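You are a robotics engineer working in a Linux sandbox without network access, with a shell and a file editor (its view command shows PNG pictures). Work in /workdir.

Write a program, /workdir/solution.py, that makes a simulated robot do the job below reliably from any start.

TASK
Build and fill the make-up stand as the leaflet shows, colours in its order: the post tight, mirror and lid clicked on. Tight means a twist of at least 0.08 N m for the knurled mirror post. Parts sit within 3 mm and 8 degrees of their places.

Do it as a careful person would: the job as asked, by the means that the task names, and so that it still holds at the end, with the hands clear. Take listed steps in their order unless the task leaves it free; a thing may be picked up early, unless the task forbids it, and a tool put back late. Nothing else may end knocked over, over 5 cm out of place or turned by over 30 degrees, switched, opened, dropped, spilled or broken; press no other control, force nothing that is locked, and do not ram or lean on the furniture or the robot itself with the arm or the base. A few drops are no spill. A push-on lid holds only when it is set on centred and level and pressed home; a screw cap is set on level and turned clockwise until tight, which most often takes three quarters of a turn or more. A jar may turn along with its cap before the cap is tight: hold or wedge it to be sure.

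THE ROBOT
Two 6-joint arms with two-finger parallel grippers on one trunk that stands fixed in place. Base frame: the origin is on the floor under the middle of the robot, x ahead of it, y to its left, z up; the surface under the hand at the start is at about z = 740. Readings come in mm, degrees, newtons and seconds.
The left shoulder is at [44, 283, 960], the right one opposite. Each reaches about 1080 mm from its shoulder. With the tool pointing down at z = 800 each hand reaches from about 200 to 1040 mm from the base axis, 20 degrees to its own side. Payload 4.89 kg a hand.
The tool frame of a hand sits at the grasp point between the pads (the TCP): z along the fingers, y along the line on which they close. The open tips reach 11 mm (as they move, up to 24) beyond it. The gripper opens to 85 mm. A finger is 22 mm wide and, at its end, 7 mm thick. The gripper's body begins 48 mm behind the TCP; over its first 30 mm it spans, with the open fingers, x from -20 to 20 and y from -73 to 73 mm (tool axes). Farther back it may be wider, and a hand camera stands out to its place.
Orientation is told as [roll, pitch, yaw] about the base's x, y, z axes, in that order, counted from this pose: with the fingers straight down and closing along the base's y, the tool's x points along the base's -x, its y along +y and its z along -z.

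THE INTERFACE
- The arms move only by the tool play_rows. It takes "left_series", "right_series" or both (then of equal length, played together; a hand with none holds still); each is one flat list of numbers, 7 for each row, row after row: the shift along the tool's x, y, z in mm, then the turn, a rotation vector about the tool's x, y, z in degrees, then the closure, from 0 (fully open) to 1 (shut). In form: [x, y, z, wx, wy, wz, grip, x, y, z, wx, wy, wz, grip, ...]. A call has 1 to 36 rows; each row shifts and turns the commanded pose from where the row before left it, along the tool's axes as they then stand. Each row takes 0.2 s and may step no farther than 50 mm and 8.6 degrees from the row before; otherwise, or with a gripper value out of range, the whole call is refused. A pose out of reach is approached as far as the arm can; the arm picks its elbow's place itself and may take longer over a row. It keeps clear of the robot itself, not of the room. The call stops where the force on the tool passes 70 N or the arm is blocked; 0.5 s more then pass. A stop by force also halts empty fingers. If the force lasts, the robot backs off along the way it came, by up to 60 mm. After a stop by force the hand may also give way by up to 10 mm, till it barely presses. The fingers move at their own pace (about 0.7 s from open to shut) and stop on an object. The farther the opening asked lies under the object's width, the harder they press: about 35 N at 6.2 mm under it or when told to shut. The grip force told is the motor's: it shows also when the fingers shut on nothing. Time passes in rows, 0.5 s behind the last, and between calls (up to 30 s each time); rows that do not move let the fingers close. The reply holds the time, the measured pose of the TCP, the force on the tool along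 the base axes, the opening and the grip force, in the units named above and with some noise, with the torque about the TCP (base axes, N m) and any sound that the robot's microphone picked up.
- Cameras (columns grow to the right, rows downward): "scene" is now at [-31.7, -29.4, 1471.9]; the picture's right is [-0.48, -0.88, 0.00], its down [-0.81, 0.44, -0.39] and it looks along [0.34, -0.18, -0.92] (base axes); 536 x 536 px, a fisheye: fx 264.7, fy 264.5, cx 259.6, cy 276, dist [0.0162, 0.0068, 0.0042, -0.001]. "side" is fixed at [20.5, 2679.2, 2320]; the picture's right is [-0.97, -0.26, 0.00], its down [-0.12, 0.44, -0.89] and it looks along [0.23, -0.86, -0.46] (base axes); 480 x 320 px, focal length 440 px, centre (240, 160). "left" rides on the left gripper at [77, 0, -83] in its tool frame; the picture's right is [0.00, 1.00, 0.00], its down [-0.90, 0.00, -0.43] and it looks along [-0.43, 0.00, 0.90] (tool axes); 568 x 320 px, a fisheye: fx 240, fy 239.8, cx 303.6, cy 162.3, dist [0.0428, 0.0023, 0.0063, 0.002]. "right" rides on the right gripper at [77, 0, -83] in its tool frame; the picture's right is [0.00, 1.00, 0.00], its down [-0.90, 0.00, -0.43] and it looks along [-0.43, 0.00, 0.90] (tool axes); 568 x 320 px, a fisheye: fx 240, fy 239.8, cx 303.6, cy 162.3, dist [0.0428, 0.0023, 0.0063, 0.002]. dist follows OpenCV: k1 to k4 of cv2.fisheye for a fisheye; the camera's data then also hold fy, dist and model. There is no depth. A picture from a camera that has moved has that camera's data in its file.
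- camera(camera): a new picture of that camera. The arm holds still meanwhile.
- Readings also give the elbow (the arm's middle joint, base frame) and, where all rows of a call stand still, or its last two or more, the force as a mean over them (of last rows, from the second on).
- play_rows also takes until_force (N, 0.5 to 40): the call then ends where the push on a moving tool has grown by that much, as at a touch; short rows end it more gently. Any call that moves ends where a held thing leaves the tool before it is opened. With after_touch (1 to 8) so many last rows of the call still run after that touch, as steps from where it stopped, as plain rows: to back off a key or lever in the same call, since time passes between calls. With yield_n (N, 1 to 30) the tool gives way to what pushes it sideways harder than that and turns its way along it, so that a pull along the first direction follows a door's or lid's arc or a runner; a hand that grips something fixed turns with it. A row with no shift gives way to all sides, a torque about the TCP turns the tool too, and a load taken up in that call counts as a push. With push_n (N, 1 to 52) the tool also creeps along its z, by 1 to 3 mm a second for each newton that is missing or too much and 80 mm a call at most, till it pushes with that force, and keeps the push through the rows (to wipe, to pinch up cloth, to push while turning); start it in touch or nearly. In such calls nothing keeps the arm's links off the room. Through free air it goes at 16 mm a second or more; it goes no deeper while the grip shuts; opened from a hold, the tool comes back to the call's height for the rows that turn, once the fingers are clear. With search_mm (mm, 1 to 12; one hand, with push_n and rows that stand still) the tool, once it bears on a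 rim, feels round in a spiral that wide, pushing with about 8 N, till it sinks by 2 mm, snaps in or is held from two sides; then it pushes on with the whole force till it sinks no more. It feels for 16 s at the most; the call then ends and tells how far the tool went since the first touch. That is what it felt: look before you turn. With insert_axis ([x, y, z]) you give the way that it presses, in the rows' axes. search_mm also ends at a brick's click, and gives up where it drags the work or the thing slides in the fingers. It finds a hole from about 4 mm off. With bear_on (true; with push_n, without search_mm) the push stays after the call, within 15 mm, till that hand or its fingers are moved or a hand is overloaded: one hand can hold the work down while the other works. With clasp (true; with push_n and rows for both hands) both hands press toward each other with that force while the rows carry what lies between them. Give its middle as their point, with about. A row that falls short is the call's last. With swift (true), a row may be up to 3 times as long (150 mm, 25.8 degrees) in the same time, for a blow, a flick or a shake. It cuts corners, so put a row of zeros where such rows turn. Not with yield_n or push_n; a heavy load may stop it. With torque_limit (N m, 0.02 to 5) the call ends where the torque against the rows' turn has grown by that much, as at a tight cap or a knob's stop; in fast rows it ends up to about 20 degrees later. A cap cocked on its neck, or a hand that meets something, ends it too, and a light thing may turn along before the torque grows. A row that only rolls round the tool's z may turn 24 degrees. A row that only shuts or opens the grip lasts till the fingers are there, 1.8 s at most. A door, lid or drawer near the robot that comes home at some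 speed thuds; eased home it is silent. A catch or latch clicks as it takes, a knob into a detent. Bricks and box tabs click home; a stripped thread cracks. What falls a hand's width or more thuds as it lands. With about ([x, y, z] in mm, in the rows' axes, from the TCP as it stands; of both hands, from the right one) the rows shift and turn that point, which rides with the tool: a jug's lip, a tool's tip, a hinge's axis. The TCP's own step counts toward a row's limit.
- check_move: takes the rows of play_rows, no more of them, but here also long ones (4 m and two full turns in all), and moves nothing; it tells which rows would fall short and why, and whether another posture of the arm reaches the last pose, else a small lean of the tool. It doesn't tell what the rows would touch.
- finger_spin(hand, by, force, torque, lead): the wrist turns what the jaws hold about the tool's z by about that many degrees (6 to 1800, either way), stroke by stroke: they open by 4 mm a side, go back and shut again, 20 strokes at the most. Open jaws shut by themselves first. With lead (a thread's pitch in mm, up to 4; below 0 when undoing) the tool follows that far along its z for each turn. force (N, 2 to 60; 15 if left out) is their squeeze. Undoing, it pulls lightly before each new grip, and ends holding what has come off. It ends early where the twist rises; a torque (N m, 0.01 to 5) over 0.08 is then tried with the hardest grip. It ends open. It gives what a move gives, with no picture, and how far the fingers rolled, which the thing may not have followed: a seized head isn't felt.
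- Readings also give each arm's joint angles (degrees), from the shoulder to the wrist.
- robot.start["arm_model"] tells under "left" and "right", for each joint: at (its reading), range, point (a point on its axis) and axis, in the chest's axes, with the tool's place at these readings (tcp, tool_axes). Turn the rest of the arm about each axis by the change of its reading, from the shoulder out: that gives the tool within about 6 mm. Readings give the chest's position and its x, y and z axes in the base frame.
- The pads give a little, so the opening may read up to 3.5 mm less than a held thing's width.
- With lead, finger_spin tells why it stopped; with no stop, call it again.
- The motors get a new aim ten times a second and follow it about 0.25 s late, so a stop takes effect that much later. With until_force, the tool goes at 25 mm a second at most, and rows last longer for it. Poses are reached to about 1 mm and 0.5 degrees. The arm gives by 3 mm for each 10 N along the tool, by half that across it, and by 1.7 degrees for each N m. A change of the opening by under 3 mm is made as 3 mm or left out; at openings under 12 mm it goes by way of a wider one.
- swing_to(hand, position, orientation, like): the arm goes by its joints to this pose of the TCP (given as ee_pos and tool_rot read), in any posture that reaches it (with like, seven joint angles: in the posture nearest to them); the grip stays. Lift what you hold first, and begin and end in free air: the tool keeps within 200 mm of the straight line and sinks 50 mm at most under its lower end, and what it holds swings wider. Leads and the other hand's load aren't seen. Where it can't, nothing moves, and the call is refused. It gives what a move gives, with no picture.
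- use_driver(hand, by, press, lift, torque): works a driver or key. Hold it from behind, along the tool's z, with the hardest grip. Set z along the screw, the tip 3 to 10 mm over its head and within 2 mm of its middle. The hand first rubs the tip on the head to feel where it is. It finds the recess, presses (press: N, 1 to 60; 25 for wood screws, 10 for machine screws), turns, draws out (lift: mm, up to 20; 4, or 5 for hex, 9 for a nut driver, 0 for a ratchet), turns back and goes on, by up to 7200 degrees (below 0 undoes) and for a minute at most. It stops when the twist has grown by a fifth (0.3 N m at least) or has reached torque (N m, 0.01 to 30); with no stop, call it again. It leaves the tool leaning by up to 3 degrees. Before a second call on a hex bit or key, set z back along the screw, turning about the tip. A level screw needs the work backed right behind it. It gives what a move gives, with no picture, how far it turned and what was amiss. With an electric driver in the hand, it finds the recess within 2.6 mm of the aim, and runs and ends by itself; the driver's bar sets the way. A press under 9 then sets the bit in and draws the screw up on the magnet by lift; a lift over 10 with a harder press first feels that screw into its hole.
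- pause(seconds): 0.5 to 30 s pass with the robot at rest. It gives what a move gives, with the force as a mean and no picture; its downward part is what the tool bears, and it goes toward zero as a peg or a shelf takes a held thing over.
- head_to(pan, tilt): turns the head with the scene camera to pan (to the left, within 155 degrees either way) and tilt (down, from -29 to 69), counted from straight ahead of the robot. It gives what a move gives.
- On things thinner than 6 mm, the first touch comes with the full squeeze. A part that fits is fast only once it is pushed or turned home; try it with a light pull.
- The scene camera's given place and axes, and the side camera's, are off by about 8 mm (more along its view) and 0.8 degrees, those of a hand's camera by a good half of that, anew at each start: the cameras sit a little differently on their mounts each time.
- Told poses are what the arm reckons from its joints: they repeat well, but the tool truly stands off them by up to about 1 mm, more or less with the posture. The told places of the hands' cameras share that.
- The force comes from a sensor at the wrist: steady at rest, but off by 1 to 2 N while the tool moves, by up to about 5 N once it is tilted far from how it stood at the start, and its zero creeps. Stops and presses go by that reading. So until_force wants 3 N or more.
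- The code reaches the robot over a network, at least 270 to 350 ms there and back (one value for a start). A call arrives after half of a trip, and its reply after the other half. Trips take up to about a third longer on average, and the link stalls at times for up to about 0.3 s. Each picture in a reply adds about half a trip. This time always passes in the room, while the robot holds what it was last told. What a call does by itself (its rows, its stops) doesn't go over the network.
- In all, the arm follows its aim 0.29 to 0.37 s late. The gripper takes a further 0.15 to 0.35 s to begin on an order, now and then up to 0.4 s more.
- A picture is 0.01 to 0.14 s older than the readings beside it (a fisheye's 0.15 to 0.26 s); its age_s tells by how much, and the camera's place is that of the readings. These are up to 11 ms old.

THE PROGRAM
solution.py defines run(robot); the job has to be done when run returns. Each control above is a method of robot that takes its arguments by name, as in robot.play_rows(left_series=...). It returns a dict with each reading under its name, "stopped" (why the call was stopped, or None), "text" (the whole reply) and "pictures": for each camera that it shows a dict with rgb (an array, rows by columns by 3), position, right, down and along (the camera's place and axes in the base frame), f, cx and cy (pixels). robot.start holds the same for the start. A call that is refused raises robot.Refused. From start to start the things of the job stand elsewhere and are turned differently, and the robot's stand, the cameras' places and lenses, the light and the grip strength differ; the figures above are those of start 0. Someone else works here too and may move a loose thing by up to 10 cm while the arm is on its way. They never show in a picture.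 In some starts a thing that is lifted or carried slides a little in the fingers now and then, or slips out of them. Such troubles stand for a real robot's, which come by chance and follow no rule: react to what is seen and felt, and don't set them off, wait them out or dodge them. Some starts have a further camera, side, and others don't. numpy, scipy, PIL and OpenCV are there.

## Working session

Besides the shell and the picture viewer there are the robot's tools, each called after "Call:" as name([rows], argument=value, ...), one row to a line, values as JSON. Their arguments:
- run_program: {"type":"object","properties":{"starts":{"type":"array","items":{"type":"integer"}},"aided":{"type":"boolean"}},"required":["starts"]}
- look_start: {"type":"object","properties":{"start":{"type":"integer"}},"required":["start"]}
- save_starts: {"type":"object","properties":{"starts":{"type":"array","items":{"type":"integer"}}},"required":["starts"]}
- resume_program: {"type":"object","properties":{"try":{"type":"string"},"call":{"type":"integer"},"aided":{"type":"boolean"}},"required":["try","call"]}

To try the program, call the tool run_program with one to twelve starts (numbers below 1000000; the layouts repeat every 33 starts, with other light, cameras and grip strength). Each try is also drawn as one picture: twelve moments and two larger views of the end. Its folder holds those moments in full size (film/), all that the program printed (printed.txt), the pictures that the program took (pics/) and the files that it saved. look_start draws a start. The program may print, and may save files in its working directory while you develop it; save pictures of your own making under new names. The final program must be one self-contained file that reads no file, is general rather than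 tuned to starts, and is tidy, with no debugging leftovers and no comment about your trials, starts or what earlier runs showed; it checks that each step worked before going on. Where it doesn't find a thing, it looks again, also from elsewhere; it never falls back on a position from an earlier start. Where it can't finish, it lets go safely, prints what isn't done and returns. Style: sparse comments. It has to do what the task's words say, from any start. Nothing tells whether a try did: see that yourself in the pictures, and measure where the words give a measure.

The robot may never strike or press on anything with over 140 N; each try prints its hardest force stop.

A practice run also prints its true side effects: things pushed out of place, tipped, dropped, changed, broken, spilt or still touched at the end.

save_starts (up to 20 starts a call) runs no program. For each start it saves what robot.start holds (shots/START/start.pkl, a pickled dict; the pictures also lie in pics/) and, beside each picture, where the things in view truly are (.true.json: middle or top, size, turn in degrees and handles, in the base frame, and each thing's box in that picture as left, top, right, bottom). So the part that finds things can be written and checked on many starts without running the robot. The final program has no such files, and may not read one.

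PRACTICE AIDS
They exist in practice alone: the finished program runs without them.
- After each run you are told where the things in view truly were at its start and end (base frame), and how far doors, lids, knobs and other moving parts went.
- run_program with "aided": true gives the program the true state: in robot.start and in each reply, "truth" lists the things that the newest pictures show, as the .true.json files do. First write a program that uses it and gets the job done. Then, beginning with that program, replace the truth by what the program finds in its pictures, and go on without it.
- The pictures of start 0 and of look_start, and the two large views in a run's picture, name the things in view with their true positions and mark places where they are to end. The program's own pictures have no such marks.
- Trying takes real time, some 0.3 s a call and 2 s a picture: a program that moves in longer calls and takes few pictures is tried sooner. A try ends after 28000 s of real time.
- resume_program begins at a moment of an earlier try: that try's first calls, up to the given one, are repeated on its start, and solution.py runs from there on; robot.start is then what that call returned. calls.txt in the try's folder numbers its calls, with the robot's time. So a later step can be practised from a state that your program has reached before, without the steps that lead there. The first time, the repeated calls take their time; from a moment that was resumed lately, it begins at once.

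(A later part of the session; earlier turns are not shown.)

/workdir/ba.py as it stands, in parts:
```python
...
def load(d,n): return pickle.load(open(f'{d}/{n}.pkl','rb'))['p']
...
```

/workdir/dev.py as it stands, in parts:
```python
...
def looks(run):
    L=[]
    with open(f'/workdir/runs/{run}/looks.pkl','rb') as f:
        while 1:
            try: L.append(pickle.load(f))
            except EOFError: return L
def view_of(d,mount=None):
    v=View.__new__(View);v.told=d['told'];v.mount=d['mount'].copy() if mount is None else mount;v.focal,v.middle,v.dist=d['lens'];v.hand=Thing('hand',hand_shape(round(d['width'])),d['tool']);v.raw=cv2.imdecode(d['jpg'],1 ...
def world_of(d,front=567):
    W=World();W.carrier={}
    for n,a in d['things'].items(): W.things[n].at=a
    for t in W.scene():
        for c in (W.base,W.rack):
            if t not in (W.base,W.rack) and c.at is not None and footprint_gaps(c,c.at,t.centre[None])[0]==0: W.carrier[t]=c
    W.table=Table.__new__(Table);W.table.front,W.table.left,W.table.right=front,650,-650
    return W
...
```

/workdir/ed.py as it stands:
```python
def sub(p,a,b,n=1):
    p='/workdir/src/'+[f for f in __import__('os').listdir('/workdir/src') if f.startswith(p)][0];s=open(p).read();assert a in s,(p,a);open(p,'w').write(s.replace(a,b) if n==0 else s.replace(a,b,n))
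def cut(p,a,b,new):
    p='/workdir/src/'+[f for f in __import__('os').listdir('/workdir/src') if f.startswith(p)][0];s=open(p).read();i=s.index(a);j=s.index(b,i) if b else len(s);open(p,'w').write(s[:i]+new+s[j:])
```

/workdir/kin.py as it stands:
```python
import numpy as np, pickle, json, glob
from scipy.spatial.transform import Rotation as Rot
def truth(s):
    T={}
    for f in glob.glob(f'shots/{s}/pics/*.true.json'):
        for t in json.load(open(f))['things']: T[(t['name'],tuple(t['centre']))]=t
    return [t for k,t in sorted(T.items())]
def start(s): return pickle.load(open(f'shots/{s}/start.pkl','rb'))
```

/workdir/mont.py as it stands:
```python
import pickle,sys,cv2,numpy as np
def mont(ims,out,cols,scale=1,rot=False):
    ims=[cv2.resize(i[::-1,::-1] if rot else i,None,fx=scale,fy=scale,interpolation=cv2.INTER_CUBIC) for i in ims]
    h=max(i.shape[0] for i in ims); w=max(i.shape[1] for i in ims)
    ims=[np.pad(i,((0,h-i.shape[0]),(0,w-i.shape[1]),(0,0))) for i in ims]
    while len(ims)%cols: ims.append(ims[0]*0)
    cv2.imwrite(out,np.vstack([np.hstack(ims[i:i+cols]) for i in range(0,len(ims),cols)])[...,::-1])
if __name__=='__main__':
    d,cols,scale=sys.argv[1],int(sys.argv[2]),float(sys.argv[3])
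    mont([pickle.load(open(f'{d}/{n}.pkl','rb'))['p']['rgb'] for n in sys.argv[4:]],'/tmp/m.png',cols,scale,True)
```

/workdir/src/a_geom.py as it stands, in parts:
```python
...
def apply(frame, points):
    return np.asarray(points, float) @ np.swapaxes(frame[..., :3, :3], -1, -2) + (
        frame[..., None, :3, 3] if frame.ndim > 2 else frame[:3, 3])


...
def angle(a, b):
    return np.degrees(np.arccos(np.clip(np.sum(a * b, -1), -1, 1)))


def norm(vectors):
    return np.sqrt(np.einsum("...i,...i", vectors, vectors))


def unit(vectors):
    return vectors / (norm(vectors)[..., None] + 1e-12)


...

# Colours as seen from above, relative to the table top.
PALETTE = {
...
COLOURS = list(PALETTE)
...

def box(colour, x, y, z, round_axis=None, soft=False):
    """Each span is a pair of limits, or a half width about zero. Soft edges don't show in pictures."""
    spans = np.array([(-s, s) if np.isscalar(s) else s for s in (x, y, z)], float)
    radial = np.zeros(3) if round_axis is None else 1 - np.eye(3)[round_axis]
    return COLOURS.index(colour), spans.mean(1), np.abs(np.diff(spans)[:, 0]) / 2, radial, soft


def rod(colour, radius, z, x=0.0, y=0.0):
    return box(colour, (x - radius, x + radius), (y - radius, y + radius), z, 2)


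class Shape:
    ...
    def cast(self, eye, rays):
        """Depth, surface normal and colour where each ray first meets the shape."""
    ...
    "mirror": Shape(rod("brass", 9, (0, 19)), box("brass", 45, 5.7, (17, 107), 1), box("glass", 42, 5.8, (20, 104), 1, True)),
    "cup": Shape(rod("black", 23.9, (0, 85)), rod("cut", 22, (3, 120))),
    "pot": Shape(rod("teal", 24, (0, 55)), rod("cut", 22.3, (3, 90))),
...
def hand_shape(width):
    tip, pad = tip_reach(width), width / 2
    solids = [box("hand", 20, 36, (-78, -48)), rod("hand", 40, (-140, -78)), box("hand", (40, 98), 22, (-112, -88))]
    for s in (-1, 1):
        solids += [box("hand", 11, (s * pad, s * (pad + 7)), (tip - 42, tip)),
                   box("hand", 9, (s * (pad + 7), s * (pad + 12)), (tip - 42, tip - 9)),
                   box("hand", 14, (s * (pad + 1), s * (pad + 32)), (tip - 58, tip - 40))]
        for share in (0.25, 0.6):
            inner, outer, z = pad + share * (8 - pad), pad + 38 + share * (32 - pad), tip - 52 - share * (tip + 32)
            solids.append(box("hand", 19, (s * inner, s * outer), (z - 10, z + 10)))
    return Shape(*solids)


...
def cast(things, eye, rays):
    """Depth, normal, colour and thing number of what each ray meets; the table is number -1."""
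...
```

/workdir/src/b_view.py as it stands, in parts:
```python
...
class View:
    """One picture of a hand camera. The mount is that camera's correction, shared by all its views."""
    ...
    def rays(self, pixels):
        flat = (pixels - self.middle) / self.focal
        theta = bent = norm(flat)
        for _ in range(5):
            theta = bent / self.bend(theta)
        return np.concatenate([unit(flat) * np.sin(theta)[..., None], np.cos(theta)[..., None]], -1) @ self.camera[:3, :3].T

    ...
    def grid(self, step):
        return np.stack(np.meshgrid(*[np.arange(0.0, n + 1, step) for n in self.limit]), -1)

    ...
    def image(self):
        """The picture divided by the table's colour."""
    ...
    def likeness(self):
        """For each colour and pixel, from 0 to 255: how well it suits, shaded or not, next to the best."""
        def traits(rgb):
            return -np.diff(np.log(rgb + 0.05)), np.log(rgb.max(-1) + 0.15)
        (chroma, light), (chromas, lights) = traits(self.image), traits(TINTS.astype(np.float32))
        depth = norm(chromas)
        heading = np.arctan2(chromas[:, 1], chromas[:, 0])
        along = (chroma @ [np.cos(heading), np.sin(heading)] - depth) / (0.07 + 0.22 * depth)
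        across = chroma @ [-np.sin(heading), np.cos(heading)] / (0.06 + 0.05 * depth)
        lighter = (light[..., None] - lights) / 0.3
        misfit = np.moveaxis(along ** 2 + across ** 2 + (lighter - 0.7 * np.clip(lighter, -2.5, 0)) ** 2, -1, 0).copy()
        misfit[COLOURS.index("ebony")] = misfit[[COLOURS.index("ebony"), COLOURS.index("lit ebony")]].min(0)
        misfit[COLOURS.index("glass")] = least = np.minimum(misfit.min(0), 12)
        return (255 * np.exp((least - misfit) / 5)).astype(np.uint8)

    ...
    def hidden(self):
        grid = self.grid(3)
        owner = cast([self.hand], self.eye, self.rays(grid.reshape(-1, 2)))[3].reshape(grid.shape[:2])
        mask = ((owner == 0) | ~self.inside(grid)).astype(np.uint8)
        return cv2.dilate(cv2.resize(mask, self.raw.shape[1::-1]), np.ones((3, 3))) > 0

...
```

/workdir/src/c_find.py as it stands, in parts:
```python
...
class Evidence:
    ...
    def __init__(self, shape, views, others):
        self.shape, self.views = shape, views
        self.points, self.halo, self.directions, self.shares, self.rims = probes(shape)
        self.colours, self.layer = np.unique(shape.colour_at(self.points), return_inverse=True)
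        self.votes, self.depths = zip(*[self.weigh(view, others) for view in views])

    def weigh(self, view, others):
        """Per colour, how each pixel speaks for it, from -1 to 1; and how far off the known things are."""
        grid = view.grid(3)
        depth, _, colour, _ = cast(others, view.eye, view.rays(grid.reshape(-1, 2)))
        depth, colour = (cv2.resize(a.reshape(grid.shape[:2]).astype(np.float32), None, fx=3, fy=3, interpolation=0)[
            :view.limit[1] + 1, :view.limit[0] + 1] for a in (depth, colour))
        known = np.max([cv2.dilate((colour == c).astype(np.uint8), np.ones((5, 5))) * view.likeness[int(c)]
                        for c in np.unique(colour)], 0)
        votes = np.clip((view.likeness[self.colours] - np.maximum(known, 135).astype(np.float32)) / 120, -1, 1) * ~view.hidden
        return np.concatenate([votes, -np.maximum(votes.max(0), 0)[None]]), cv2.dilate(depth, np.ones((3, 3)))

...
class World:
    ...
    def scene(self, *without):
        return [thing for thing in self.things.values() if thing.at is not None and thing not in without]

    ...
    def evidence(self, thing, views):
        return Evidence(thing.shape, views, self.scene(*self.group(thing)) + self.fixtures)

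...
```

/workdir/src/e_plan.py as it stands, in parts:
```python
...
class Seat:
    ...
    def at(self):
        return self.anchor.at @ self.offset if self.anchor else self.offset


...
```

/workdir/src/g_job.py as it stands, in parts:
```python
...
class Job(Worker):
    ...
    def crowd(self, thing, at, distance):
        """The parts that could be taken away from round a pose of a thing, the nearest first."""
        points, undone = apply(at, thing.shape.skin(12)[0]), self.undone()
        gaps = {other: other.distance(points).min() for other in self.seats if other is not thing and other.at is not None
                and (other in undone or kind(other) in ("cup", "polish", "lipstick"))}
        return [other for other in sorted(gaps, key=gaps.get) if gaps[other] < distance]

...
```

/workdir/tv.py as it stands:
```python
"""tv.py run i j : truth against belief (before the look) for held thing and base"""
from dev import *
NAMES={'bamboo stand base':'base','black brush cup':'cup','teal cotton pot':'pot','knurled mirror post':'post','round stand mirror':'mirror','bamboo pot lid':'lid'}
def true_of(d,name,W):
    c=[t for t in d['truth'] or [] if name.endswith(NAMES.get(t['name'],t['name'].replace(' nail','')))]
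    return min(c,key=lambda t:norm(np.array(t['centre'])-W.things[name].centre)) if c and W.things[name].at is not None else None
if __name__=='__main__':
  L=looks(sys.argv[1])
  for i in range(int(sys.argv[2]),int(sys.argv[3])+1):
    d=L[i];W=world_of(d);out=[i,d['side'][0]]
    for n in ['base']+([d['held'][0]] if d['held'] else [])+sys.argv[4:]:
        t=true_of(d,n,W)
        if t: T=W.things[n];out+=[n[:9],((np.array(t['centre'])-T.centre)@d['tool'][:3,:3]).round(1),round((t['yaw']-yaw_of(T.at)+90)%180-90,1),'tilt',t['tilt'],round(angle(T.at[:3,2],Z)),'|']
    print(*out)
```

View /tmp/m.png

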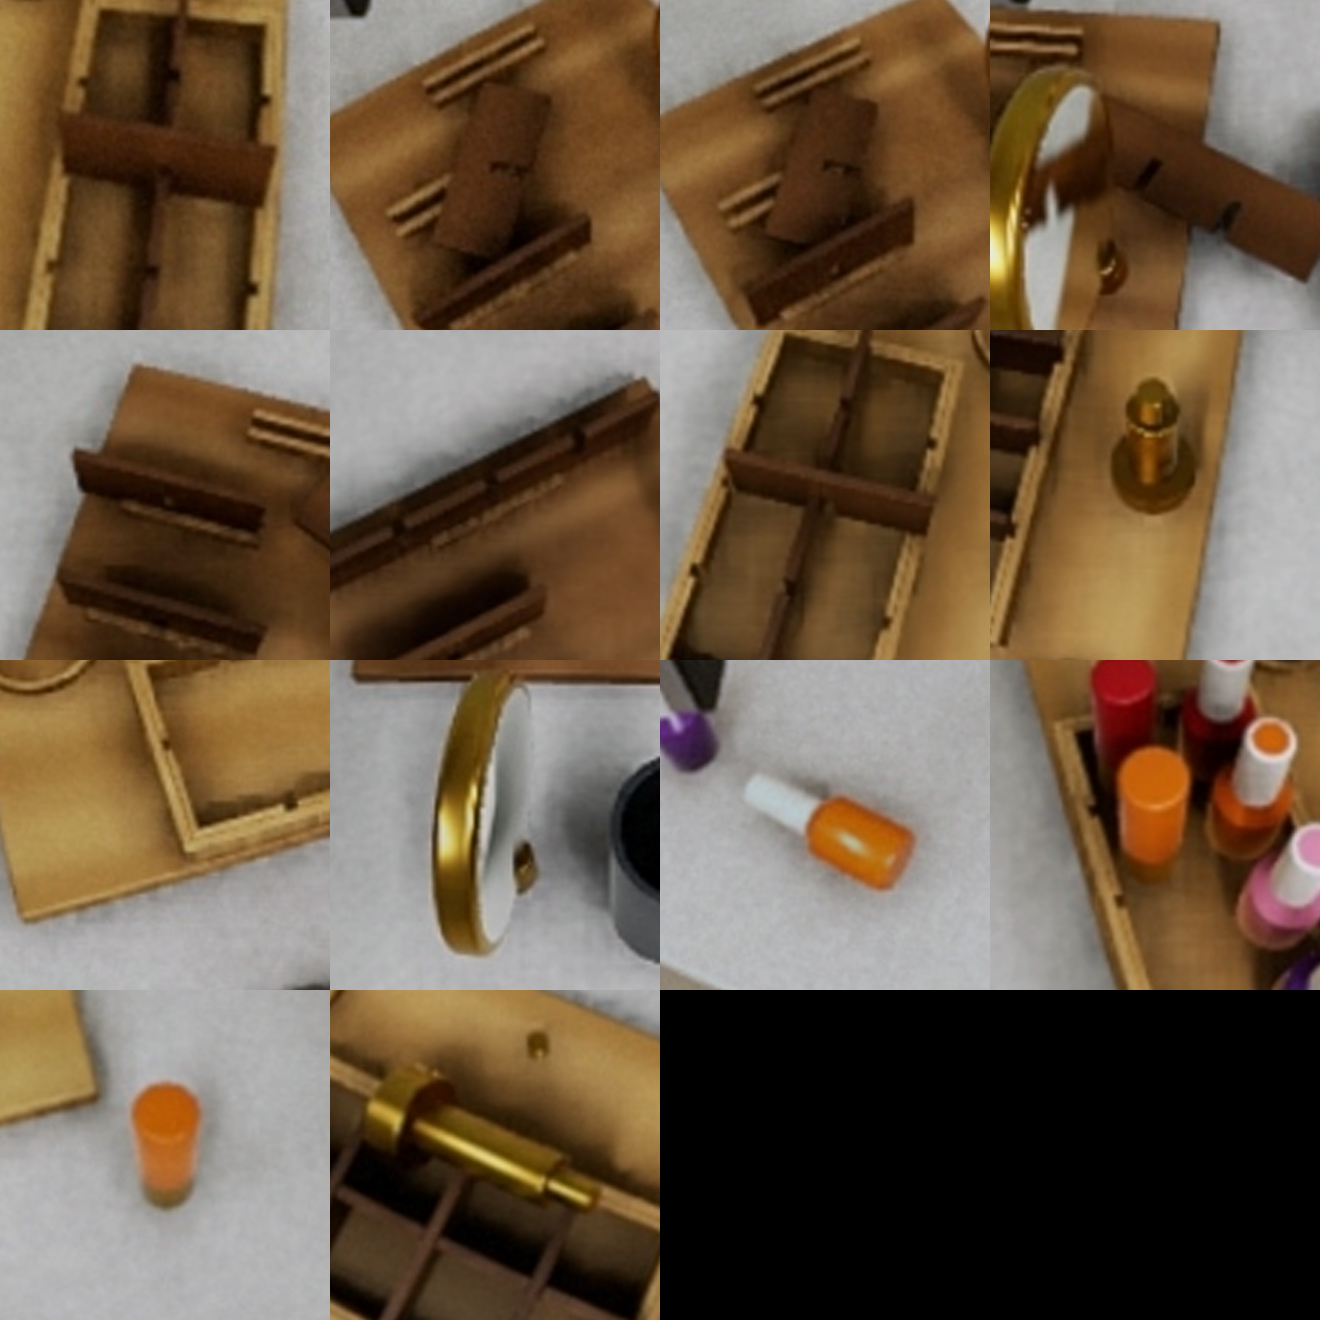

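```bash
cd /workdir && ls runs | tr '\n' ' ' && cat > col.py <<'E'
"""collects colour samples per class from looks with known poses"""
from tv import *
import os,multiprocessing
def one(dn):
    L=looks(dn);out=[]
    if len(L)<16: return out
    idx=list(range(8))+list(range(15,len(L),max(1,len(L)//25)))
    for i in idx:
        d=L[i];W=world_of(L[14] if i<8 else d)
        if W.base.at is None: continue
        v=view_of(d,[x for x in L[14:] if x['side']==d['side']][:1] and [x for x in L[14:] if x['side']==d['side']][0]['mount'] if i<8 and any(x['side']==d['side'] for x in L[14:]) else None)
        g=v.grid(2);S=W.scene()+[v.hand];dep,nrm,col,own=(a.reshape(g.shape[:2]+a.shape[1:]) for a in cast(S,v.eye,v.rays(g.reshape(-1,2))))
        key=(col*40+own+1).astype(np.float32);k=np.ones((3,3));ok=(cv2.erode(key,k)==cv2.dilate(key,k))&~v.hidden[::2,::2]&(own>=0)&(own<len(S)-1)&(dep<450)
        im=v.image[::2,::2];white=(v.raw[160,280]+1e-3)/(v.image[160,280]+1e-6)
        for o in np.unique(own[ok]):
            t=true_of(d,S[o].name,W)
            if d['truth'] and t and norm(np.array(t['centre'])-S[o].centre)>4: continue
            for c in np.unique(col[ok&(own==o)]):
                m=np.flatnonzero((ok&(own==o)&(col==c)).ravel());m=np.random.permutation(m)[:25]
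                out.append((dn,i,S[o].name,COLOURS[c],im.reshape(-1,3)[m],white,angle(S[o].at[:3,2],Z)))
    return out
D=[d for d in sorted(os.listdir('runs')) if d[:3]>='009' and os.path.exists(f'runs/{d}/looks.pkl')]
R=sum(multiprocessing.Pool(2).map(one,D,1),[]);pickle.dump(R,open('colours.pkl','wb'));print(len(D),len(R))
E
export OMP_NUM_THREADS=1; time python col.py; python -c "import matplotlib; print(matplotlib.__version__)"
```

```text
003_start0 004_start20 005_start12 006_start1 006_start13 006_start3 006_start4 006_start7 006_start9 007_start14 007_start15 007_start19 007_start2 007_start22 007_start26 007_start31 007_start5 008_start12 008_start20 008_start31 009_start0 009_start13 009_start4 010_start13 011_start3 012_start33 012_start45 012_start46 013_start33 013_start35 013_start36 013_start39 013_start43 013_start49 014_start35 014_start36 014_start49 015_start36 015_start45 015_start49 016_start45 017_start45 018_start36 018_start45 018_start49 019_start100 019_start101 019_start102 019_start103 019_start104 019_start105 019_start106 019_start107 019_start108 019_start109 020_start101 multiprocessing.pool.RemoteTraceback: 
"""
Traceback (most recent call last):
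  File "/workdir/col.py", line 16, in one
    t=true_of(d,S[o].name,W)
  File "/workdir/tv.py", line 5, in true_of
    c=[t for t in d['truth'] or [] if name.endswith(NAMES.get(t['name'],t['name'].replace(' nail','')))]
                  ~^^^^^^^^^
KeyError: 'truth'
"""

The above exception was the direct cause of the following exception:

Traceback (most recent call last):
  File "/workdir/col.py", line 23, in <module>
    R=sum(multiprocessing.Pool(2).map(one,D,1),[]);pickle.dump(R,open('colours.pkl','wb'));print(len(D),len(R))
          ~~~~~~~~~~~~~~~~~~~~~~~~~~~^^^^^^^^^
KeyError: 'truth'

real	1m25.139s
user	2m31.781s
sys	0m15.839s
Traceback (most recent call last):
  File "<string>", line 1, in <module>
    import matplotlib; print(matplotlib.__version__)
    ^^^^^^^^^^^^^^^^^
ModuleNotFoundError: No module named 'matplotlib'
```

```bash
cd /workdir && sed -i "s/d=L\[i\];W=world_of(L\[14\]/d=L[i];d.setdefault('truth',None);W=world_of(L[14]/" col.py && export OMP_NUM_THREADS=1 && time python col.py && cat > colp.py <<'E'
from dev import *
R=pickle.load(open('colours.pkl','rb'))
D=collections.defaultdict(list)
for dn,i,n,c,px,w,t in R: D[c].append(px)
D={c:np.vstack(v) for c,v in D.items()}
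def hsv(p):
    return cv2.cvtColor(np.ascontiguousarray(p[None].astype(np.float32)),cv2.COLOR_RGB2HSV)[0]
if __name__=='__main__':
    ims=[]
    for c,p in D.items():
        h=hsv(p);H=(h[:,0]+60)%360-60
        print(c,len(p),'H',np.percentile(H,[5,25,50,75,95]).round(),'S',np.percentile(h[:,1],[5,25,50,75,95]),'V',np.percentile(h[:,2],[5,25,50,75,95]))
    im=np.zeros((900,1300,3),np.uint8)
    cols={'bamboo':(255,255,120),'walnut':(0,255,0),'ebony':(0,160,255),'brass':(255,255,255),'orange':(255,120,0),'red':(255,0,0),'pink':(255,0,255)}
    for c,k in cols.items():
        p=np.random.permutation(D[c])[:2500];h=hsv(p);H=(h[:,0]+60)%360-60
        for (x,y) in zip((H+30)*7,(1-h[:,1])*440): 
            if 0<=x<650: im[int(min(y,440)),int(x)]=k
        for (x,y) in zip((H+30)*7,(1-h[:,2]/1.5)*440+450): 
            if 0<=x<650 and y>450: im[int(y),int(x)]=k
        for (x,y) in zip(h[:,1]*640+650,(1-h[:,2]/1.5)*440+450): 
            if y>450: im[int(y),int(x)]=k
    cv2.imwrite('/tmp/m.png',cv2.dilate(im,np.ones((2,2)))[...,::-1])
E
python colp.py
```

```text
31 10628
brass 36448 H [21. 34. 38. 40. 45.] S [0.51 0.8  0.89 0.95 1.  ] V [0.27 0.45 0.55 0.66 1.02]
black 12685 H [  0.  27.  91. 200. 255.] S [0.01 0.04 0.1  0.23 0.71] V [0.   0.05 0.12 0.16 0.29]
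ebony 46154 H [ 0. 16. 21. 24. 28.] S [0.49 0.68 0.83 0.93 1.  ] V [0.03 0.11 0.19 0.29 0.45]
bamboo 29953 H [30. 33. 35. 37. 40.] S [0.47 0.55 0.61 0.68 0.85] V [0.3  0.62 0.82 0.94 1.04]
white 21001 H [ -8.  22.  33.  42. 118.] S [0.01 0.03 0.07 0.12 0.23] V [0.52 0.77 0.9  1.01 1.12]
red 11530 H [-3. -2. -1.  0.  4.] S [0.5  0.81 0.89 0.93 0.99] V [0.25 0.46 0.61 0.77 0.92]
purple 12714 H [265. 271. 273. 276. 285.] S [0.3  0.59 0.67 0.72 0.82] V [0.15 0.3  0.42 0.55 0.71]
walnut 14628 H [26. 28. 29. 30. 32.] S [0.55 0.62 0.66 0.7  0.84] V [0.27 0.46 0.58 0.69 0.83]
glass 10132 H [ 24.  32.  41.  71. 137.] S [0.02 0.05 0.19 0.66 0.82] V [0.4  0.66 0.85 0.98 1.09]
orange 15516 H [13. 19. 21. 24. 27.] S [0.7  0.88 0.93 0.96 0.99] V [0.37 0.68 0.84 0.99 1.11]
pink 13916 H [-27. -22. -18. -13.  -5.] S [0.3  0.4  0.47 0.52 0.62] V [0.39 0.68 0.88 1.02 1.15]
teal 8441 H [120. 156. 164. 169. 173.] S [0.24 0.32 0.36 0.41 0.79] V [0.09 0.32 0.52 0.68 0.85]
real	1m46.400s
user	3m7.555s
sys	0m20.347s
```

View /tmp/m.png

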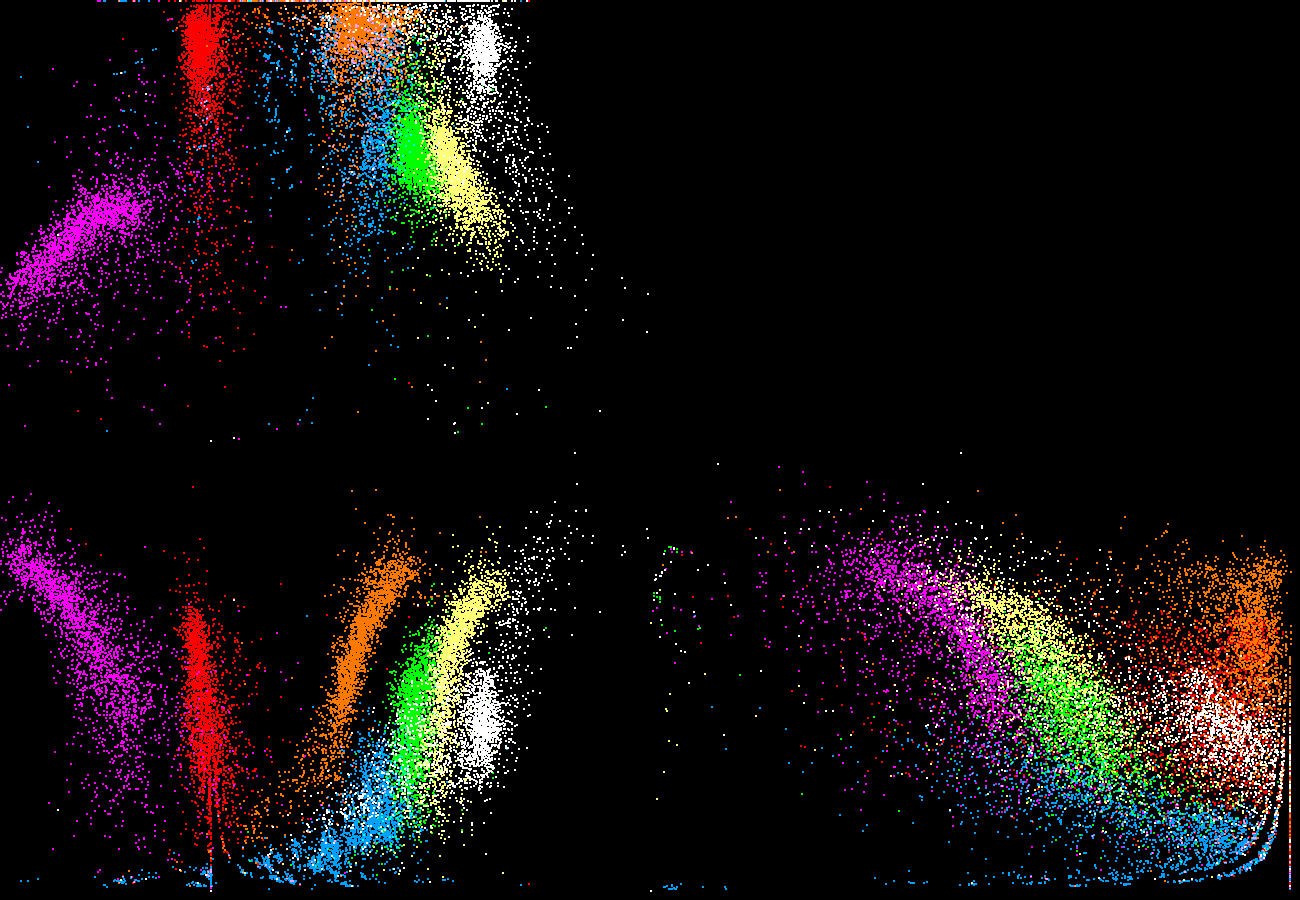

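```bash
cd /workdir && cat > colq.py <<'E'
from colp import *
OPP=np.array([[1,-.5,-.5],[0,.866,-.866]]).T
for c,p in D.items():
    V=p.max(1);print(c,end=': ')
    for lo,hi in ((3,15),(15,40),(40,65),(65,88),(88,99)):
        m=(V>=np.percentile(V,lo))&(V<=np.percentile(V,hi));q=p[m];med=np.median(q/(q.max(1,keepdims=True)+1e-6),0)*np.median(V[m])
        ch=q@OPP/(V[m,None]+.02);u=unit(med@OPP);al,ac=ch@u,ch@[-u[1],u[0]]
        print(' '.join('%.2f'%x for x in med),'s%.3f %.3f |'%tuple(1.48*np.median(abs(x-np.median(x))) for x in (al,ac)),end=' ')
    print()
E
python colq.py
```

```text
brass: 0.33 0.15 0.01 s0.026 0.134 | 0.46 0.30 0.03 s0.048 0.048 | 0.56 0.39 0.06 s0.050 0.029 | 0.66 0.47 0.10 s0.056 0.025 | 0.95 0.79 0.37 s0.136 0.031 | 
black: 0.00 0.01 0.01 s0.006 0.005 | 0.06 0.06 0.05 s0.148 0.112 | 0.12 0.11 0.11 s0.137 0.033 | 0.16 0.16 0.16 s0.067 0.071 | 0.27 0.26 0.26 s0.042 0.075 | 
ebony: 0.04 0.01 0.01 s0.131 0.092 | 0.12 0.04 0.01 s0.067 0.056 | 0.20 0.09 0.03 s0.068 0.045 | 0.29 0.17 0.08 s0.099 0.025 | 0.43 0.27 0.17 s0.074 0.019 | 
bamboo: 0.39 0.26 0.09 s0.095 0.024 | 0.64 0.45 0.21 s0.047 0.015 | 0.83 0.62 0.32 s0.041 0.015 | 0.95 0.74 0.42 s0.040 0.016 | 1.03 0.85 0.51 s0.040 0.017 | 
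white: 0.63 0.57 0.53 s0.060 0.027 | 0.78 0.75 0.70 s0.038 0.016 | 0.91 0.88 0.85 s0.027 0.011 | 1.02 1.00 0.99 s0.018 0.010 | 1.11 1.09 1.09 s0.016 0.012 | 
red: 0.33 0.03 0.03 s0.078 0.024 | 0.47 0.06 0.07 s0.082 0.020 | 0.63 0.08 0.09 s0.071 0.018 | 0.78 0.09 0.11 s0.075 0.014 | 0.90 0.11 0.13 s0.089 0.012 | 
purple: 0.14 0.06 0.19 s0.099 0.071 | 0.23 0.11 0.32 s0.075 0.052 | 0.30 0.14 0.43 s0.050 0.033 | 0.39 0.18 0.56 s0.056 0.029 | 0.50 0.26 0.68 s0.126 0.026 | 
walnut: 0.33 0.20 0.08 s0.068 0.022 | 0.47 0.30 0.15 s0.041 0.015 | 0.60 0.39 0.20 s0.035 0.014 | 0.70 0.47 0.26 s0.033 0.015 | 0.81 0.58 0.33 s0.029 0.015 | 
glass: 0.47 0.30 0.12 s0.175 0.057 | 0.68 0.47 0.23 s0.123 0.040 | 0.86 0.83 0.74 s0.142 0.043 | 0.99 0.98 0.94 s0.049 0.026 | 1.07 1.08 1.05 s0.016 0.017 | 
orange: 0.47 0.16 0.03 s0.060 0.038 | 0.70 0.26 0.05 s0.042 0.017 | 0.86 0.35 0.06 s0.039 0.019 | 1.00 0.46 0.08 s0.045 0.029 | 1.09 0.54 0.09 s0.059 0.029 | 
pink: 0.48 0.21 0.27 s0.062 0.035 | 0.70 0.34 0.42 s0.031 0.028 | 0.89 0.47 0.60 s0.042 0.023 | 1.03 0.61 0.77 s0.052 0.019 | 1.14 0.72 0.90 s0.046 0.014 | 
teal: 0.04 0.15 0.12 s0.098 0.073 | 0.22 0.35 0.30 s0.105 0.110 | 0.34 0.54 0.48 s0.043 0.044 | 0.45 0.69 0.63 s0.042 0.032 | 0.57 0.83 0.78 s0.056 0.025 | 
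```

```bash
cd /workdir && cat > colr.py <<'E'
from colp import *
SH={"table":((0.5,0.5,0.5),(0.9,0.9,0.9),(1.15,1.15,1.15)),
"white":((0.6,0.55,0.51),(0.95,0.93,0.9),(1.2,1.18,1.18)),
"black":((0,0,0),(0.14,0.135,0.13),(0.3,0.29,0.29)),
"hand":((0,0,0),(0.12,0.12,0.12),(0.3,0.3,0.3)),
"bamboo":((0.36,0.24,0.08),(0.83,0.62,0.32),(1.06,0.88,0.54)),
"walnut":((0.3,0.18,0.07),(0.6,0.39,0.2),(0.83,0.6,0.34)),
"ebony":((0.04,0.01,0.005),(0.21,0.1,0.035),(0.45,0.28,0.18)),
"brass":((0.28,0.17,0.01),(0.58,0.4,0.06),(1.0,0.83,0.36)),
"teal":((0.09,0.17,0.14),(0.34,0.54,0.48),(0.59,0.86,0.81)),
"red":((0.28,0.025,0.025),(0.63,0.08,0.09),(0.95,0.12,0.14)),
"orange":((0.42,0.14,0.03),(0.84,0.34,0.06),(1.14,0.58,0.1)),
"pink":((0.44,0.19,0.25),(0.87,0.46,0.58),(1.17,0.75,0.93)),
"purple":((0.12,0.05,0.17),(0.3,0.14,0.43),(0.52,0.27,0.71))}
N=list(SH);SHADES=np.array(list(SH.values()))
def new(img,a0=.06,a1=.012,c0=.018,c1=.005,kv=2.0,T=5):
    def traits(rgb):
        light=rgb.max(-1)
        return (rgb@[1,-.5+.866j,-.5-.866j])/(light+.02),light
    (ch,light),mis=traits(img),[]
    for chs,ls in zip(*traits(SHADES)):
        e=np.interp(light,ls,chs);off=(ch-e)*np.exp(-1j*np.angle(e+1e-6))
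        grey=np.exp(-(abs(chs[1])/.2)**2)
        al=off.real/(a0+a1/(light+.02));ac=off.imag/(c0+.03*grey+(c1+.005*grey)/(light+.02))
        d=np.where(light>ls[1],(light-ls[1])/(ls[2]-ls[1]),(light-ls[1])/(ls[1]-ls[0]))
        mis.append(4*np.log1p(al**2/4)+6*np.log1p(ac**2/6)+kv*d**2)
    mis=np.array(mis);least=np.minimum(mis.min(0),12)
    return {n:255*np.exp((least-m)/T) for n,m in zip(N,mis)}
def old(img):
    v=View.__new__(View);v.__dict__['image']=img[None].astype(np.float32);L=v.likeness
    return {n:L[COLOURS.index(n)][0].astype(float) for n in N}
K=['bamboo','walnut','ebony','brass','orange','red','pink','purple','teal','black','white']
S={c:np.random.default_rng(0).permutation(D[c])[:5000] for c in K}
def report(f):
    L={c:f(S[c]) for c in K};vote=lambda a,b:np.clip((a-np.maximum(b,135))/120,-1,1)
    print('self',*['%s %.2f'%(c[:4],vote(L[c][c],0).mean()) for c in K])
    print('on/false',*['%s/%s %.2f %.2f |'%(c[:3],b[:3],vote(L[c][c],L[c][b]).mean(),np.maximum(vote(L[b][c],L[b][b]),0).mean()) for c,b in (('ebony','walnut'),('ebony','bamboo'),('brass','bamboo'),('brass','walnut'),('orange','bamboo'),('walnut','bamboo'),('bamboo','walnut'),('brass','ebony'),('black','ebony'),('ebony','black'))])
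if __name__=='__main__':
  report(old);report(new);report(lambda i:new(i,kv=1.2));report(lambda i:new(i,a0=.08));report(lambda i:new(i,c0=.013));report(lambda i:new(i,c0=.024));report(lambda i:new(i,T=3.5))
E
python colr.py
```

```text
self bamb 0.86 waln 0.90 ebon 0.70 bras 0.66 oran 0.75 red 0.90 pink 0.95 purp 0.93 teal 0.91 blac 0.64 whit 0.93
on/false ebo/wal 0.47 0.03 | ebo/bam 0.69 0.02 | bra/bam 0.54 0.04 | bra/wal 0.62 0.01 | ora/bam 0.73 0.01 | wal/bam 0.39 0.04 | bam/wal 0.41 0.02 | bra/ebo 0.66 0.01 | bla/ebo 0.57 0.03 | ebo/bla 0.68 0.09 |
self bamb 0.89 waln 0.92 ebon 0.91 bras 0.56 oran 0.94 red 0.93 pink 0.93 purp 0.88 teal 0.86 blac 0.90 whit 0.95
on/false ebo/wal 0.77 0.04 | ebo/bam 0.90 0.02 | bra/bam 0.37 0.01 | bra/wal 0.47 0.00 | ora/bam 0.93 0.00 | wal/bam 0.77 0.07 | bam/wal 0.62 0.02 | bra/ebo 0.54 0.00 | bla/ebo 0.80 0.03 | ebo/bla 0.83 0.02 |
self bamb 0.89 waln 0.94 ebon 0.91 bras 0.56 oran 0.94 red 0.94 pink 0.94 purp 0.89 teal 0.88 blac 0.90 whit 0.96
on/false ebo/wal 0.73 0.03 | ebo/bam 0.89 0.02 | bra/bam 0.35 0.00 | bra/wal 0.47 0.00 | ora/bam 0.94 0.00 | wal/bam 0.80 0.07 | bam/wal 0.60 0.01 | bra/ebo 0.54 0.00 | bla/ebo 0.77 0.02 | ebo/bla 0.83 0.02 |
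self bamb 0.89 waln 0.92 ebon 0.91 bras 0.55 oran 0.94 red 0.94 pink 0.93 purp 0.89 teal 0.86 blac 0.91 whit 0.95
on/false ebo/wal 0.76 0.04 | ebo/bam 0.90 0.02 | bra/bam 0.35 0.00 | bra/wal 0.47 0.00 | ora/bam 0.94 0.00 | wal/bam 0.76 0.07 | bam/wal 0.63 0.02 | bra/ebo 0.53 0.00 | bla/ebo 0.81 0.03 | ebo/bla 0.82 0.02 |
self bamb 0.87 waln 0.92 ebon 0.90 bras 0.51 oran 0.93 red 0.93 pink 0.92 purp 0.88 teal 0.84 blac 0.90 whit 0.95
on/false ebo/wal 0.76 0.04 | ebo/bam 0.89 0.02 | bra/bam 0.33 0.01 | bra/wal 0.44 0.00 | ora/bam 0.93 0.00 | wal/bam 0.82 0.08 | bam/wal 0.64 0.02 | bra/ebo 0.50 0.00 | bla/ebo 0.80 0.03 | ebo/bla 0.81 0.02 |
self bamb 0.90 waln 0.91 ebon 0.92 bras 0.61 oran 0.94 red 0.93 pink 0.94 purp 0.89 teal 0.88 blac 0.90 whit 0.95
on/false ebo/wal 0.77 0.04 | ebo/bam 0.91 0.02 | bra/bam 0.40 0.01 | bra/wal 0.49 0.00 | ora/bam 0.93 0.00 | wal/bam 0.69 0.06 | bam/wal 0.60 0.03 | bra/ebo 0.58 0.00 | bla/ebo 0.79 0.03 | ebo/bla 0.84 0.02 |
self bamb 0.86 waln 0.90 ebon 0.89 bras 0.50 oran 0.93 red 0.92 pink 0.92 purp 0.87 teal 0.84 blac 0.87 whit 0.94
on/false ebo/wal 0.78 0.04 | ebo/bam 0.88 0.02 | bra/bam 0.34 0.01 | bra/wal 0.44 0.00 | ora/bam 0.92 0.00 | wal/bam 0.79 0.08 | bam/wal 0.65 0.02 | bra/ebo 0.49 0.00 | bla/ebo 0.81 0.04 | ebo/bla 0.82 0.02 |
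```

```bash
cd /workdir && cat > cols.py <<'E'
import colr
from colr import *
for n in ('post','mirror','lipstick','base'):
    p=np.vstack([r[4] for r in R if r[3]=='brass' and r[2].endswith(n)]);h=hsv(p);print(n,len(p),np.percentile(h,[5,15,50,85,95],axis=0).T.round(2).tolist())
def two(i,**k):
    L=new(i,**k);L['brass']=np.maximum(L['brass'],L['w']);return L
for w in (((0.25,0.1,0.005),(0.5,0.28,0.015),(0.8,0.55,0.08)),((0.25,0.12,0.005),(0.5,0.29,0.02),(0.9,0.65,0.1)),((0.3,0.13,0.0),(0.45,0.25,0.01),(0.7,0.46,0.04))):
    SH['w']=w;colr.N=list(SH);colr.SHADES=np.array(list(SH.values()));report(lambda i:two(i,c0=.02))
E
python cols.py
```

```text
post 12197 [[23.55, 28.12, 37.69, 41.62, 45.09], [0.52, 0.72, 0.91, 1.0, 1.0], [0.28, 0.37, 0.53, 0.73, 1.01]]
mirror 10492 [[19.6, 25.71, 37.18, 41.88, 48.48], [0.41, 0.69, 0.9, 0.99, 1.0], [0.26, 0.35, 0.54, 0.78, 1.12]]
lipstick 11878 [[20.03, 34.74, 38.53, 40.05, 40.82], [0.61, 0.76, 0.87, 0.93, 0.98], [0.25, 0.43, 0.57, 0.69, 0.74]]
base 1881 [[33.9, 36.7, 41.71, 45.65, 47.33], [0.5, 0.57, 0.75, 0.96, 1.0], [0.4, 0.48, 0.7, 1.05, 1.16]]
self bamb 0.88 waln 0.91 ebon 0.91 bras 0.81 oran 0.94 red 0.93 pink 0.94 purp 0.89 teal 0.87 blac 0.90 whit 0.95
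on/false ebo/wal 0.77 0.04 | ebo/bam 0.90 0.02 | bra/bam 0.66 0.03 | bra/wal 0.75 0.01 | ora/bam 0.93 0.00 | wal/bam 0.74 0.06 | bam/wal 0.61 0.02 | bra/ebo 0.76 0.01 | bla/ebo 0.79 0.03 | ebo/bla 0.83 0.02 |
self bamb 0.87 waln 0.91 ebon 0.91 bras 0.75 oran 0.94 red 0.93 pink 0.94 purp 0.89 teal 0.87 blac 0.90 whit 0.95
on/false ebo/wal 0.77 0.04 | ebo/bam 0.90 0.02 | bra/bam 0.61 0.04 | bra/wal 0.67 0.02 | ora/bam 0.93 0.00 | wal/bam 0.73 0.06 | bam/wal 0.61 0.02 | bra/ebo 0.70 0.02 | bla/ebo 0.79 0.03 | ebo/bla 0.82 0.02 |
self bamb 0.88 waln 0.91 ebon 0.91 bras 0.75 oran 0.94 red 0.93 pink 0.94 purp 0.89 teal 0.87 blac 0.90 whit 0.95
on/false ebo/wal 0.77 0.04 | ebo/bam 0.90 0.02 | bra/bam 0.59 0.02 | bra/wal 0.67 0.01 | ora/bam 0.93 0.00 | wal/bam 0.74 0.06 | bam/wal 0.61 0.02 | bra/ebo 0.70 0.01 | bla/ebo 0.79 0.03 | ebo/bla 0.83 0.02 |
```

```bash
cd /workdir && cat ed.py && cp -r src /tmp/src_ctx2 && grep -n "PALETTE\|TINTS\|COLOURS" src/*.py *.py | grep -v "^solution\|^col\|^lib\|^pal\|^dcol" | cut -c1-150
```

```text
def sub(p,a,b,n=1):
    p='/workdir/src/'+[f for f in __import__('os').listdir('/workdir/src') if f.startswith(p)][0];s=open(p).read();assert a in s,(p,a);open(p,'w').write(s.replace(a,b) if n==0 else s.replace(a,b,n))
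def cut(p,a,b,new):
    p='/workdir/src/'+[f for f in __import__('os').listdir('/workdir/src') if f.startswith(p)][0];s=open(p).read();i=s.index(a);j=s.index(b,i) if b else len(s);open(p,'w').write(s[:i]+new+s[j:])
src/a_geom.py:112:PALETTE = {
src/a_geom.py:117:COLOURS = list(PALETTE)
src/a_geom.py:118:TINTS = np.array(list(PALETTE.values()))
src/a_geom.py:125:    return COLOURS.index(colour), spans.mean(1), np.abs(np.diff(spans)[:, 0]) / 2, radial, soft
src/a_geom.py:138:        self.cut = self.colour == COLOURS.index("cut")
src/b_view.py:67:        (chroma, light), (chromas, lights) = traits(self.image), traits(TINTS.astype(np.float32))
src/b_view.py:74:        misfit[COLOURS.index("ebony")] = misfit[[COLOURS.index("ebony"), COLOURS.index("lit ebony")]].min(0)
src/b_view.py:75:        misfit[COLOURS.index("glass")] = least = np.minimum(misfit.min(0), 12)
src/b_view.py:113:    expected = np.diff(TINTS[colour[:2]] * shade[..., None], axis=0)[0] @ CONTRAST
src/c_find.py:167:        keep = (doubt(spots, 40) < 1) & (TINTS[evidence.colours[c]].min(1) < 0.7)
src/c_find.py:351:            misfit = {order: (seen - np.log(np.array([PALETTE[hue] for hue in order]) + 0.1)).std(1).mean(1).min()
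```

```bash
cd /workdir && python - <<'E'
from ed import *
cut('a_','# Colours as seen from above','def box(','''# Each colour in shadow, in plain light and at its brightest, relative to the table top.
PALETTE = {
    "table": ((0.5, 0.5, 0.5), (0.9, 0.9, 0.9), (1.15, 1.15, 1.15)),
    "white": ((0.6, 0.55, 0.51), (1.0, 0.98, 0.95), (1.2, 1.18, 1.18)),
    "black": ((0, 0, 0), (0.14, 0.135, 0.13), (0.3, 0.29, 0.29)),
    "bamboo": ((0.36, 0.24, 0.08), (0.85, 0.635, 0.33), (1.06, 0.88, 0.54)),
    "walnut": ((0.3, 0.18, 0.07), (0.6, 0.39, 0.2), (0.83, 0.6, 0.34)),
    "ebony": ((0.04, 0.01, 0.005), (0.21, 0.1, 0.035), (0.45, 0.28, 0.18)),
    "brass": ((0.28, 0.17, 0.01), (0.58, 0.4, 0.06), (1.0, 0.83, 0.36)),
    "brass near wood": ((0.25, 0.1, 0.005), (0.5, 0.28, 0.015), (0.8, 0.55, 0.08)),
    "teal": ((0.09, 0.17, 0.14), (0.34, 0.54, 0.48), (0.59, 0.86, 0.81)),
    "red": ((0.28, 0.025, 0.025), (0.63, 0.08, 0.09), (0.95, 0.12, 0.14)),
    "orange": ((0.42, 0.14, 0.03), (0.82, 0.33, 0.06), (1.14, 0.58, 0.1)),
    "pink": ((0.44, 0.19, 0.25), (0.87, 0.46, 0.58), (1.17, 0.75, 0.93)),
    "purple": ((0.12, 0.05, 0.17), (0.31, 0.145, 0.43), (0.52, 0.27, 0.71)),
    "glass": ((0, 0, 0), (0.75, 0.75, 0.75), (1.2, 1.2, 1.2))}
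COLOURS, SHADES = [*PALETTE, "cut"], np.array(list(PALETTE.values()))
TINTS = SHADES[:, 1]


''')
sub('a_','box("hand"','box("black"',0);sub('a_','rod("hand"','rod("black"',0)
cut('b_','        def traits(rgb):','        return (255 * np.exp','''        def traits(rgb):
            return rgb @ np.exp(2j * np.pi / 3 * np.arange(3)) / (rgb.max(-1) + 0.02), rgb.max(-1)
        (chroma, light), misfit = traits(self.image), []
        for chromas, lights in zip(*traits(SHADES)):
            expected, grey = np.interp(light, lights, chromas), abs(chromas[1]) < 0.2
            off = (chroma - expected) * np.conj(expected + 1e-6) / abs(expected + 1e-6)
            depth = off.real / (0.06 + 0.012 / (light + 0.02))
            hue = off.imag / ((0.02 + 0.005 / (light + 0.02)) * (1 + 1.3 * grey))
            shade = (light - lights[1]) / (np.where(light > lights[1], lights[2], lights[0]) - lights[1])
            misfit.append(4 * np.log1p(depth ** 2 / 4) + 6 * np.log1p(hue ** 2 / 6) + 2 * shade ** 2)
        misfit, brass = np.array(misfit, np.float32), COLOURS.index("brass")
        misfit[brass] = misfit[brass:brass + 2].min(0)
        misfit[-1] = least = np.minimum(misfit[:-1].min(0), 12)
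''')
sub('c_','np.array([PALETTE[hue] for hue in order])','np.array([PALETTE[hue][1] for hue in order])')
sub('c_','''        self.votes, self.depths = zip(''','''        self.strong = TINTS[self.colours].min(1) < 0.7
        self.votes, self.depths = zip(''')
sub('c_','-np.maximum(votes.max(0), 0)[None]','-np.maximum(votes[self.strong].max(0), 0)[None]')
sub('c_','(TINTS[evidence.colours[c]].min(1) < 0.7)','evidence.strong[c]')
E
export OMP_NUM_THREADS=1; time python bench.py
```

```text
113 cases 37 bad; mean time 2.7 lowest good [0.46 0.52 0.53 0.55 0.56 0.57]
4_35:40 first short 0.54 e21 a73; 9_100:24 first short 0.54 e3 a177; 9_100:231 red polish 0.66 e110 a90; 9_101:110 mirror 0.13 e131 a71; 9_101:183 pot 0.73 e2 a34; 9_101:190 pot 0.73 e2 a32; 9_101:197 pot 0.68 e120 a0; 9_102:18 post 0.90 e217 a98; 9_102:81 orange polish 0.79 e48 a89; 9_103:15 long 0.79 e12 a33; 9_103:88 mirror 0.29 e-1 a-1; 9_104:15 long 0.29 e20 a78; 9_104:48 first short 0.64 e6 a4; 9_104:94 post 0.76 e78 a114; 9_104:112 cup 1.10 e126 a90; 9_104:149 orange polish 0.89 e45 a90; 9_104:192 purple polish 0.79 e45 a90; 9_104:224 pink lipstick 1.13 e49 a90; 9_104:235 purple lipstick 0.97 e170 a89; 9_106:27 first short 0.67 e323 a17; 9_106:154 second short 0.54 e39 a10; 9_106:289 cup 0.83 e2 a59; 9_106:298 pot 0.67 e2 a177; 9_106:313 red polish 0.76 e197 a90; 9_106:331 pink polish 0.76 e137 a90; 9_107:15 long 0.47 e15 a54; 9_107:155 mirror 0.28 e282 a0; 9_107:197 red polish 0.53 e241 a77; 9_108:15 long 0.45 e16 a90; 9_108:44 mirror 0.22 e-1 a-1; 9_108:228 red polish 0.89 e118 a76; 9_108:242 orange polish 0.86 e46 a89; 9_108:283 pink lipstick 1.02 e74 a90; 9_109:68 post 0.42 e1 a2; 9_109:178 red polish 0.81 e46 a89; 9_109:224 orange lipstick 0.83 e137 a74; 9_109:249 purple lipstick 0.98 e204 a89
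real	2m35.204s
user	4m38.351s
sys	0m21.095s
```

```bash
cd /workdir && python - <<'E'
from tv import *
L=looks('019_start104')
for k in range(146,156): print(k,[(t['centre'],t['tilt']) for t in L[k]['truth'] if t['name']=='orange nail polish'],L[k]['things']['orange polish'] is not None and apply(L[k]['things']['orange polish'],(0,0,36)).round())
L=looks('019_start106')
for k in (26,27,28,29,30): print(k,[(t['centre'],t['tilt']) for t in L[k]['truth'] if t['name']=='short divider'],[apply(a,(0,0,15)).round() for n,a in L[k]['things'].items() if 'short' in n and a is not None])
E
```

```text
146 [([822.0, -236.0, 776.0], 0)] [ 824. -240.  776.]
147 [([822.0, -236.0, 776.0], 0)] [ 824. -240.  776.]
148 [([822.0, -236.0, 776.0], 0)] [ 824. -240.  776.]
149 [([858.0, -199.0, 754.0], 90)] False
150 [([858.0, -199.0, 754.0], 90)] False
151 [([858.0, -199.0, 754.0], 90)] False
152 [([858.0, -199.0, 754.0], 90)] [ 859. -200.  754.]
153 [([860.0, -200.0, 799.0], 0)] [ 860. -200.  799.]
154 [([859.0, -199.0, 783.0], 0)] [ 860. -199.  783.]
155 [([859.0, -200.0, 776.0], 0)] [ 860. -200.  776.]
26 [([881.0, 271.0, 763.0], 0), ([838.0, 257.0, 763.0], 0), ([797.0, 243.0, 763.0], 0)] [array([880., 272., 763.]), array([837., 257., 763.]), array([797., 244., 763.])]
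27 [([885.0, 253.0, 758.0], 90), ([838.0, 257.0, 763.0], 0), ([797.0, 243.0, 763.0], 0)] [array([837., 257., 763.]), array([797., 243., 763.])]
28 [([885.0, 253.0, 758.0], 90), ([838.0, 257.0, 763.0], 0), ([797.0, 243.0, 763.0], 0)] [array([837., 257., 763.]), array([797., 243., 763.])]
29 [([885.0, 253.0, 758.0], 90), ([838.0, 257.0, 763.0], 0), ([797.0, 243.0, 763.0], 0)] [array([837., 257., 763.]), array([797., 243., 763.])]
30 [([885.0, 253.0, 758.0], 90), ([838.0, 257.0, 763.0], 0), ([797.0, 243.0, 763.0], 0)] [array([837., 257., 763.]), array([797., 243., 763.])]
```

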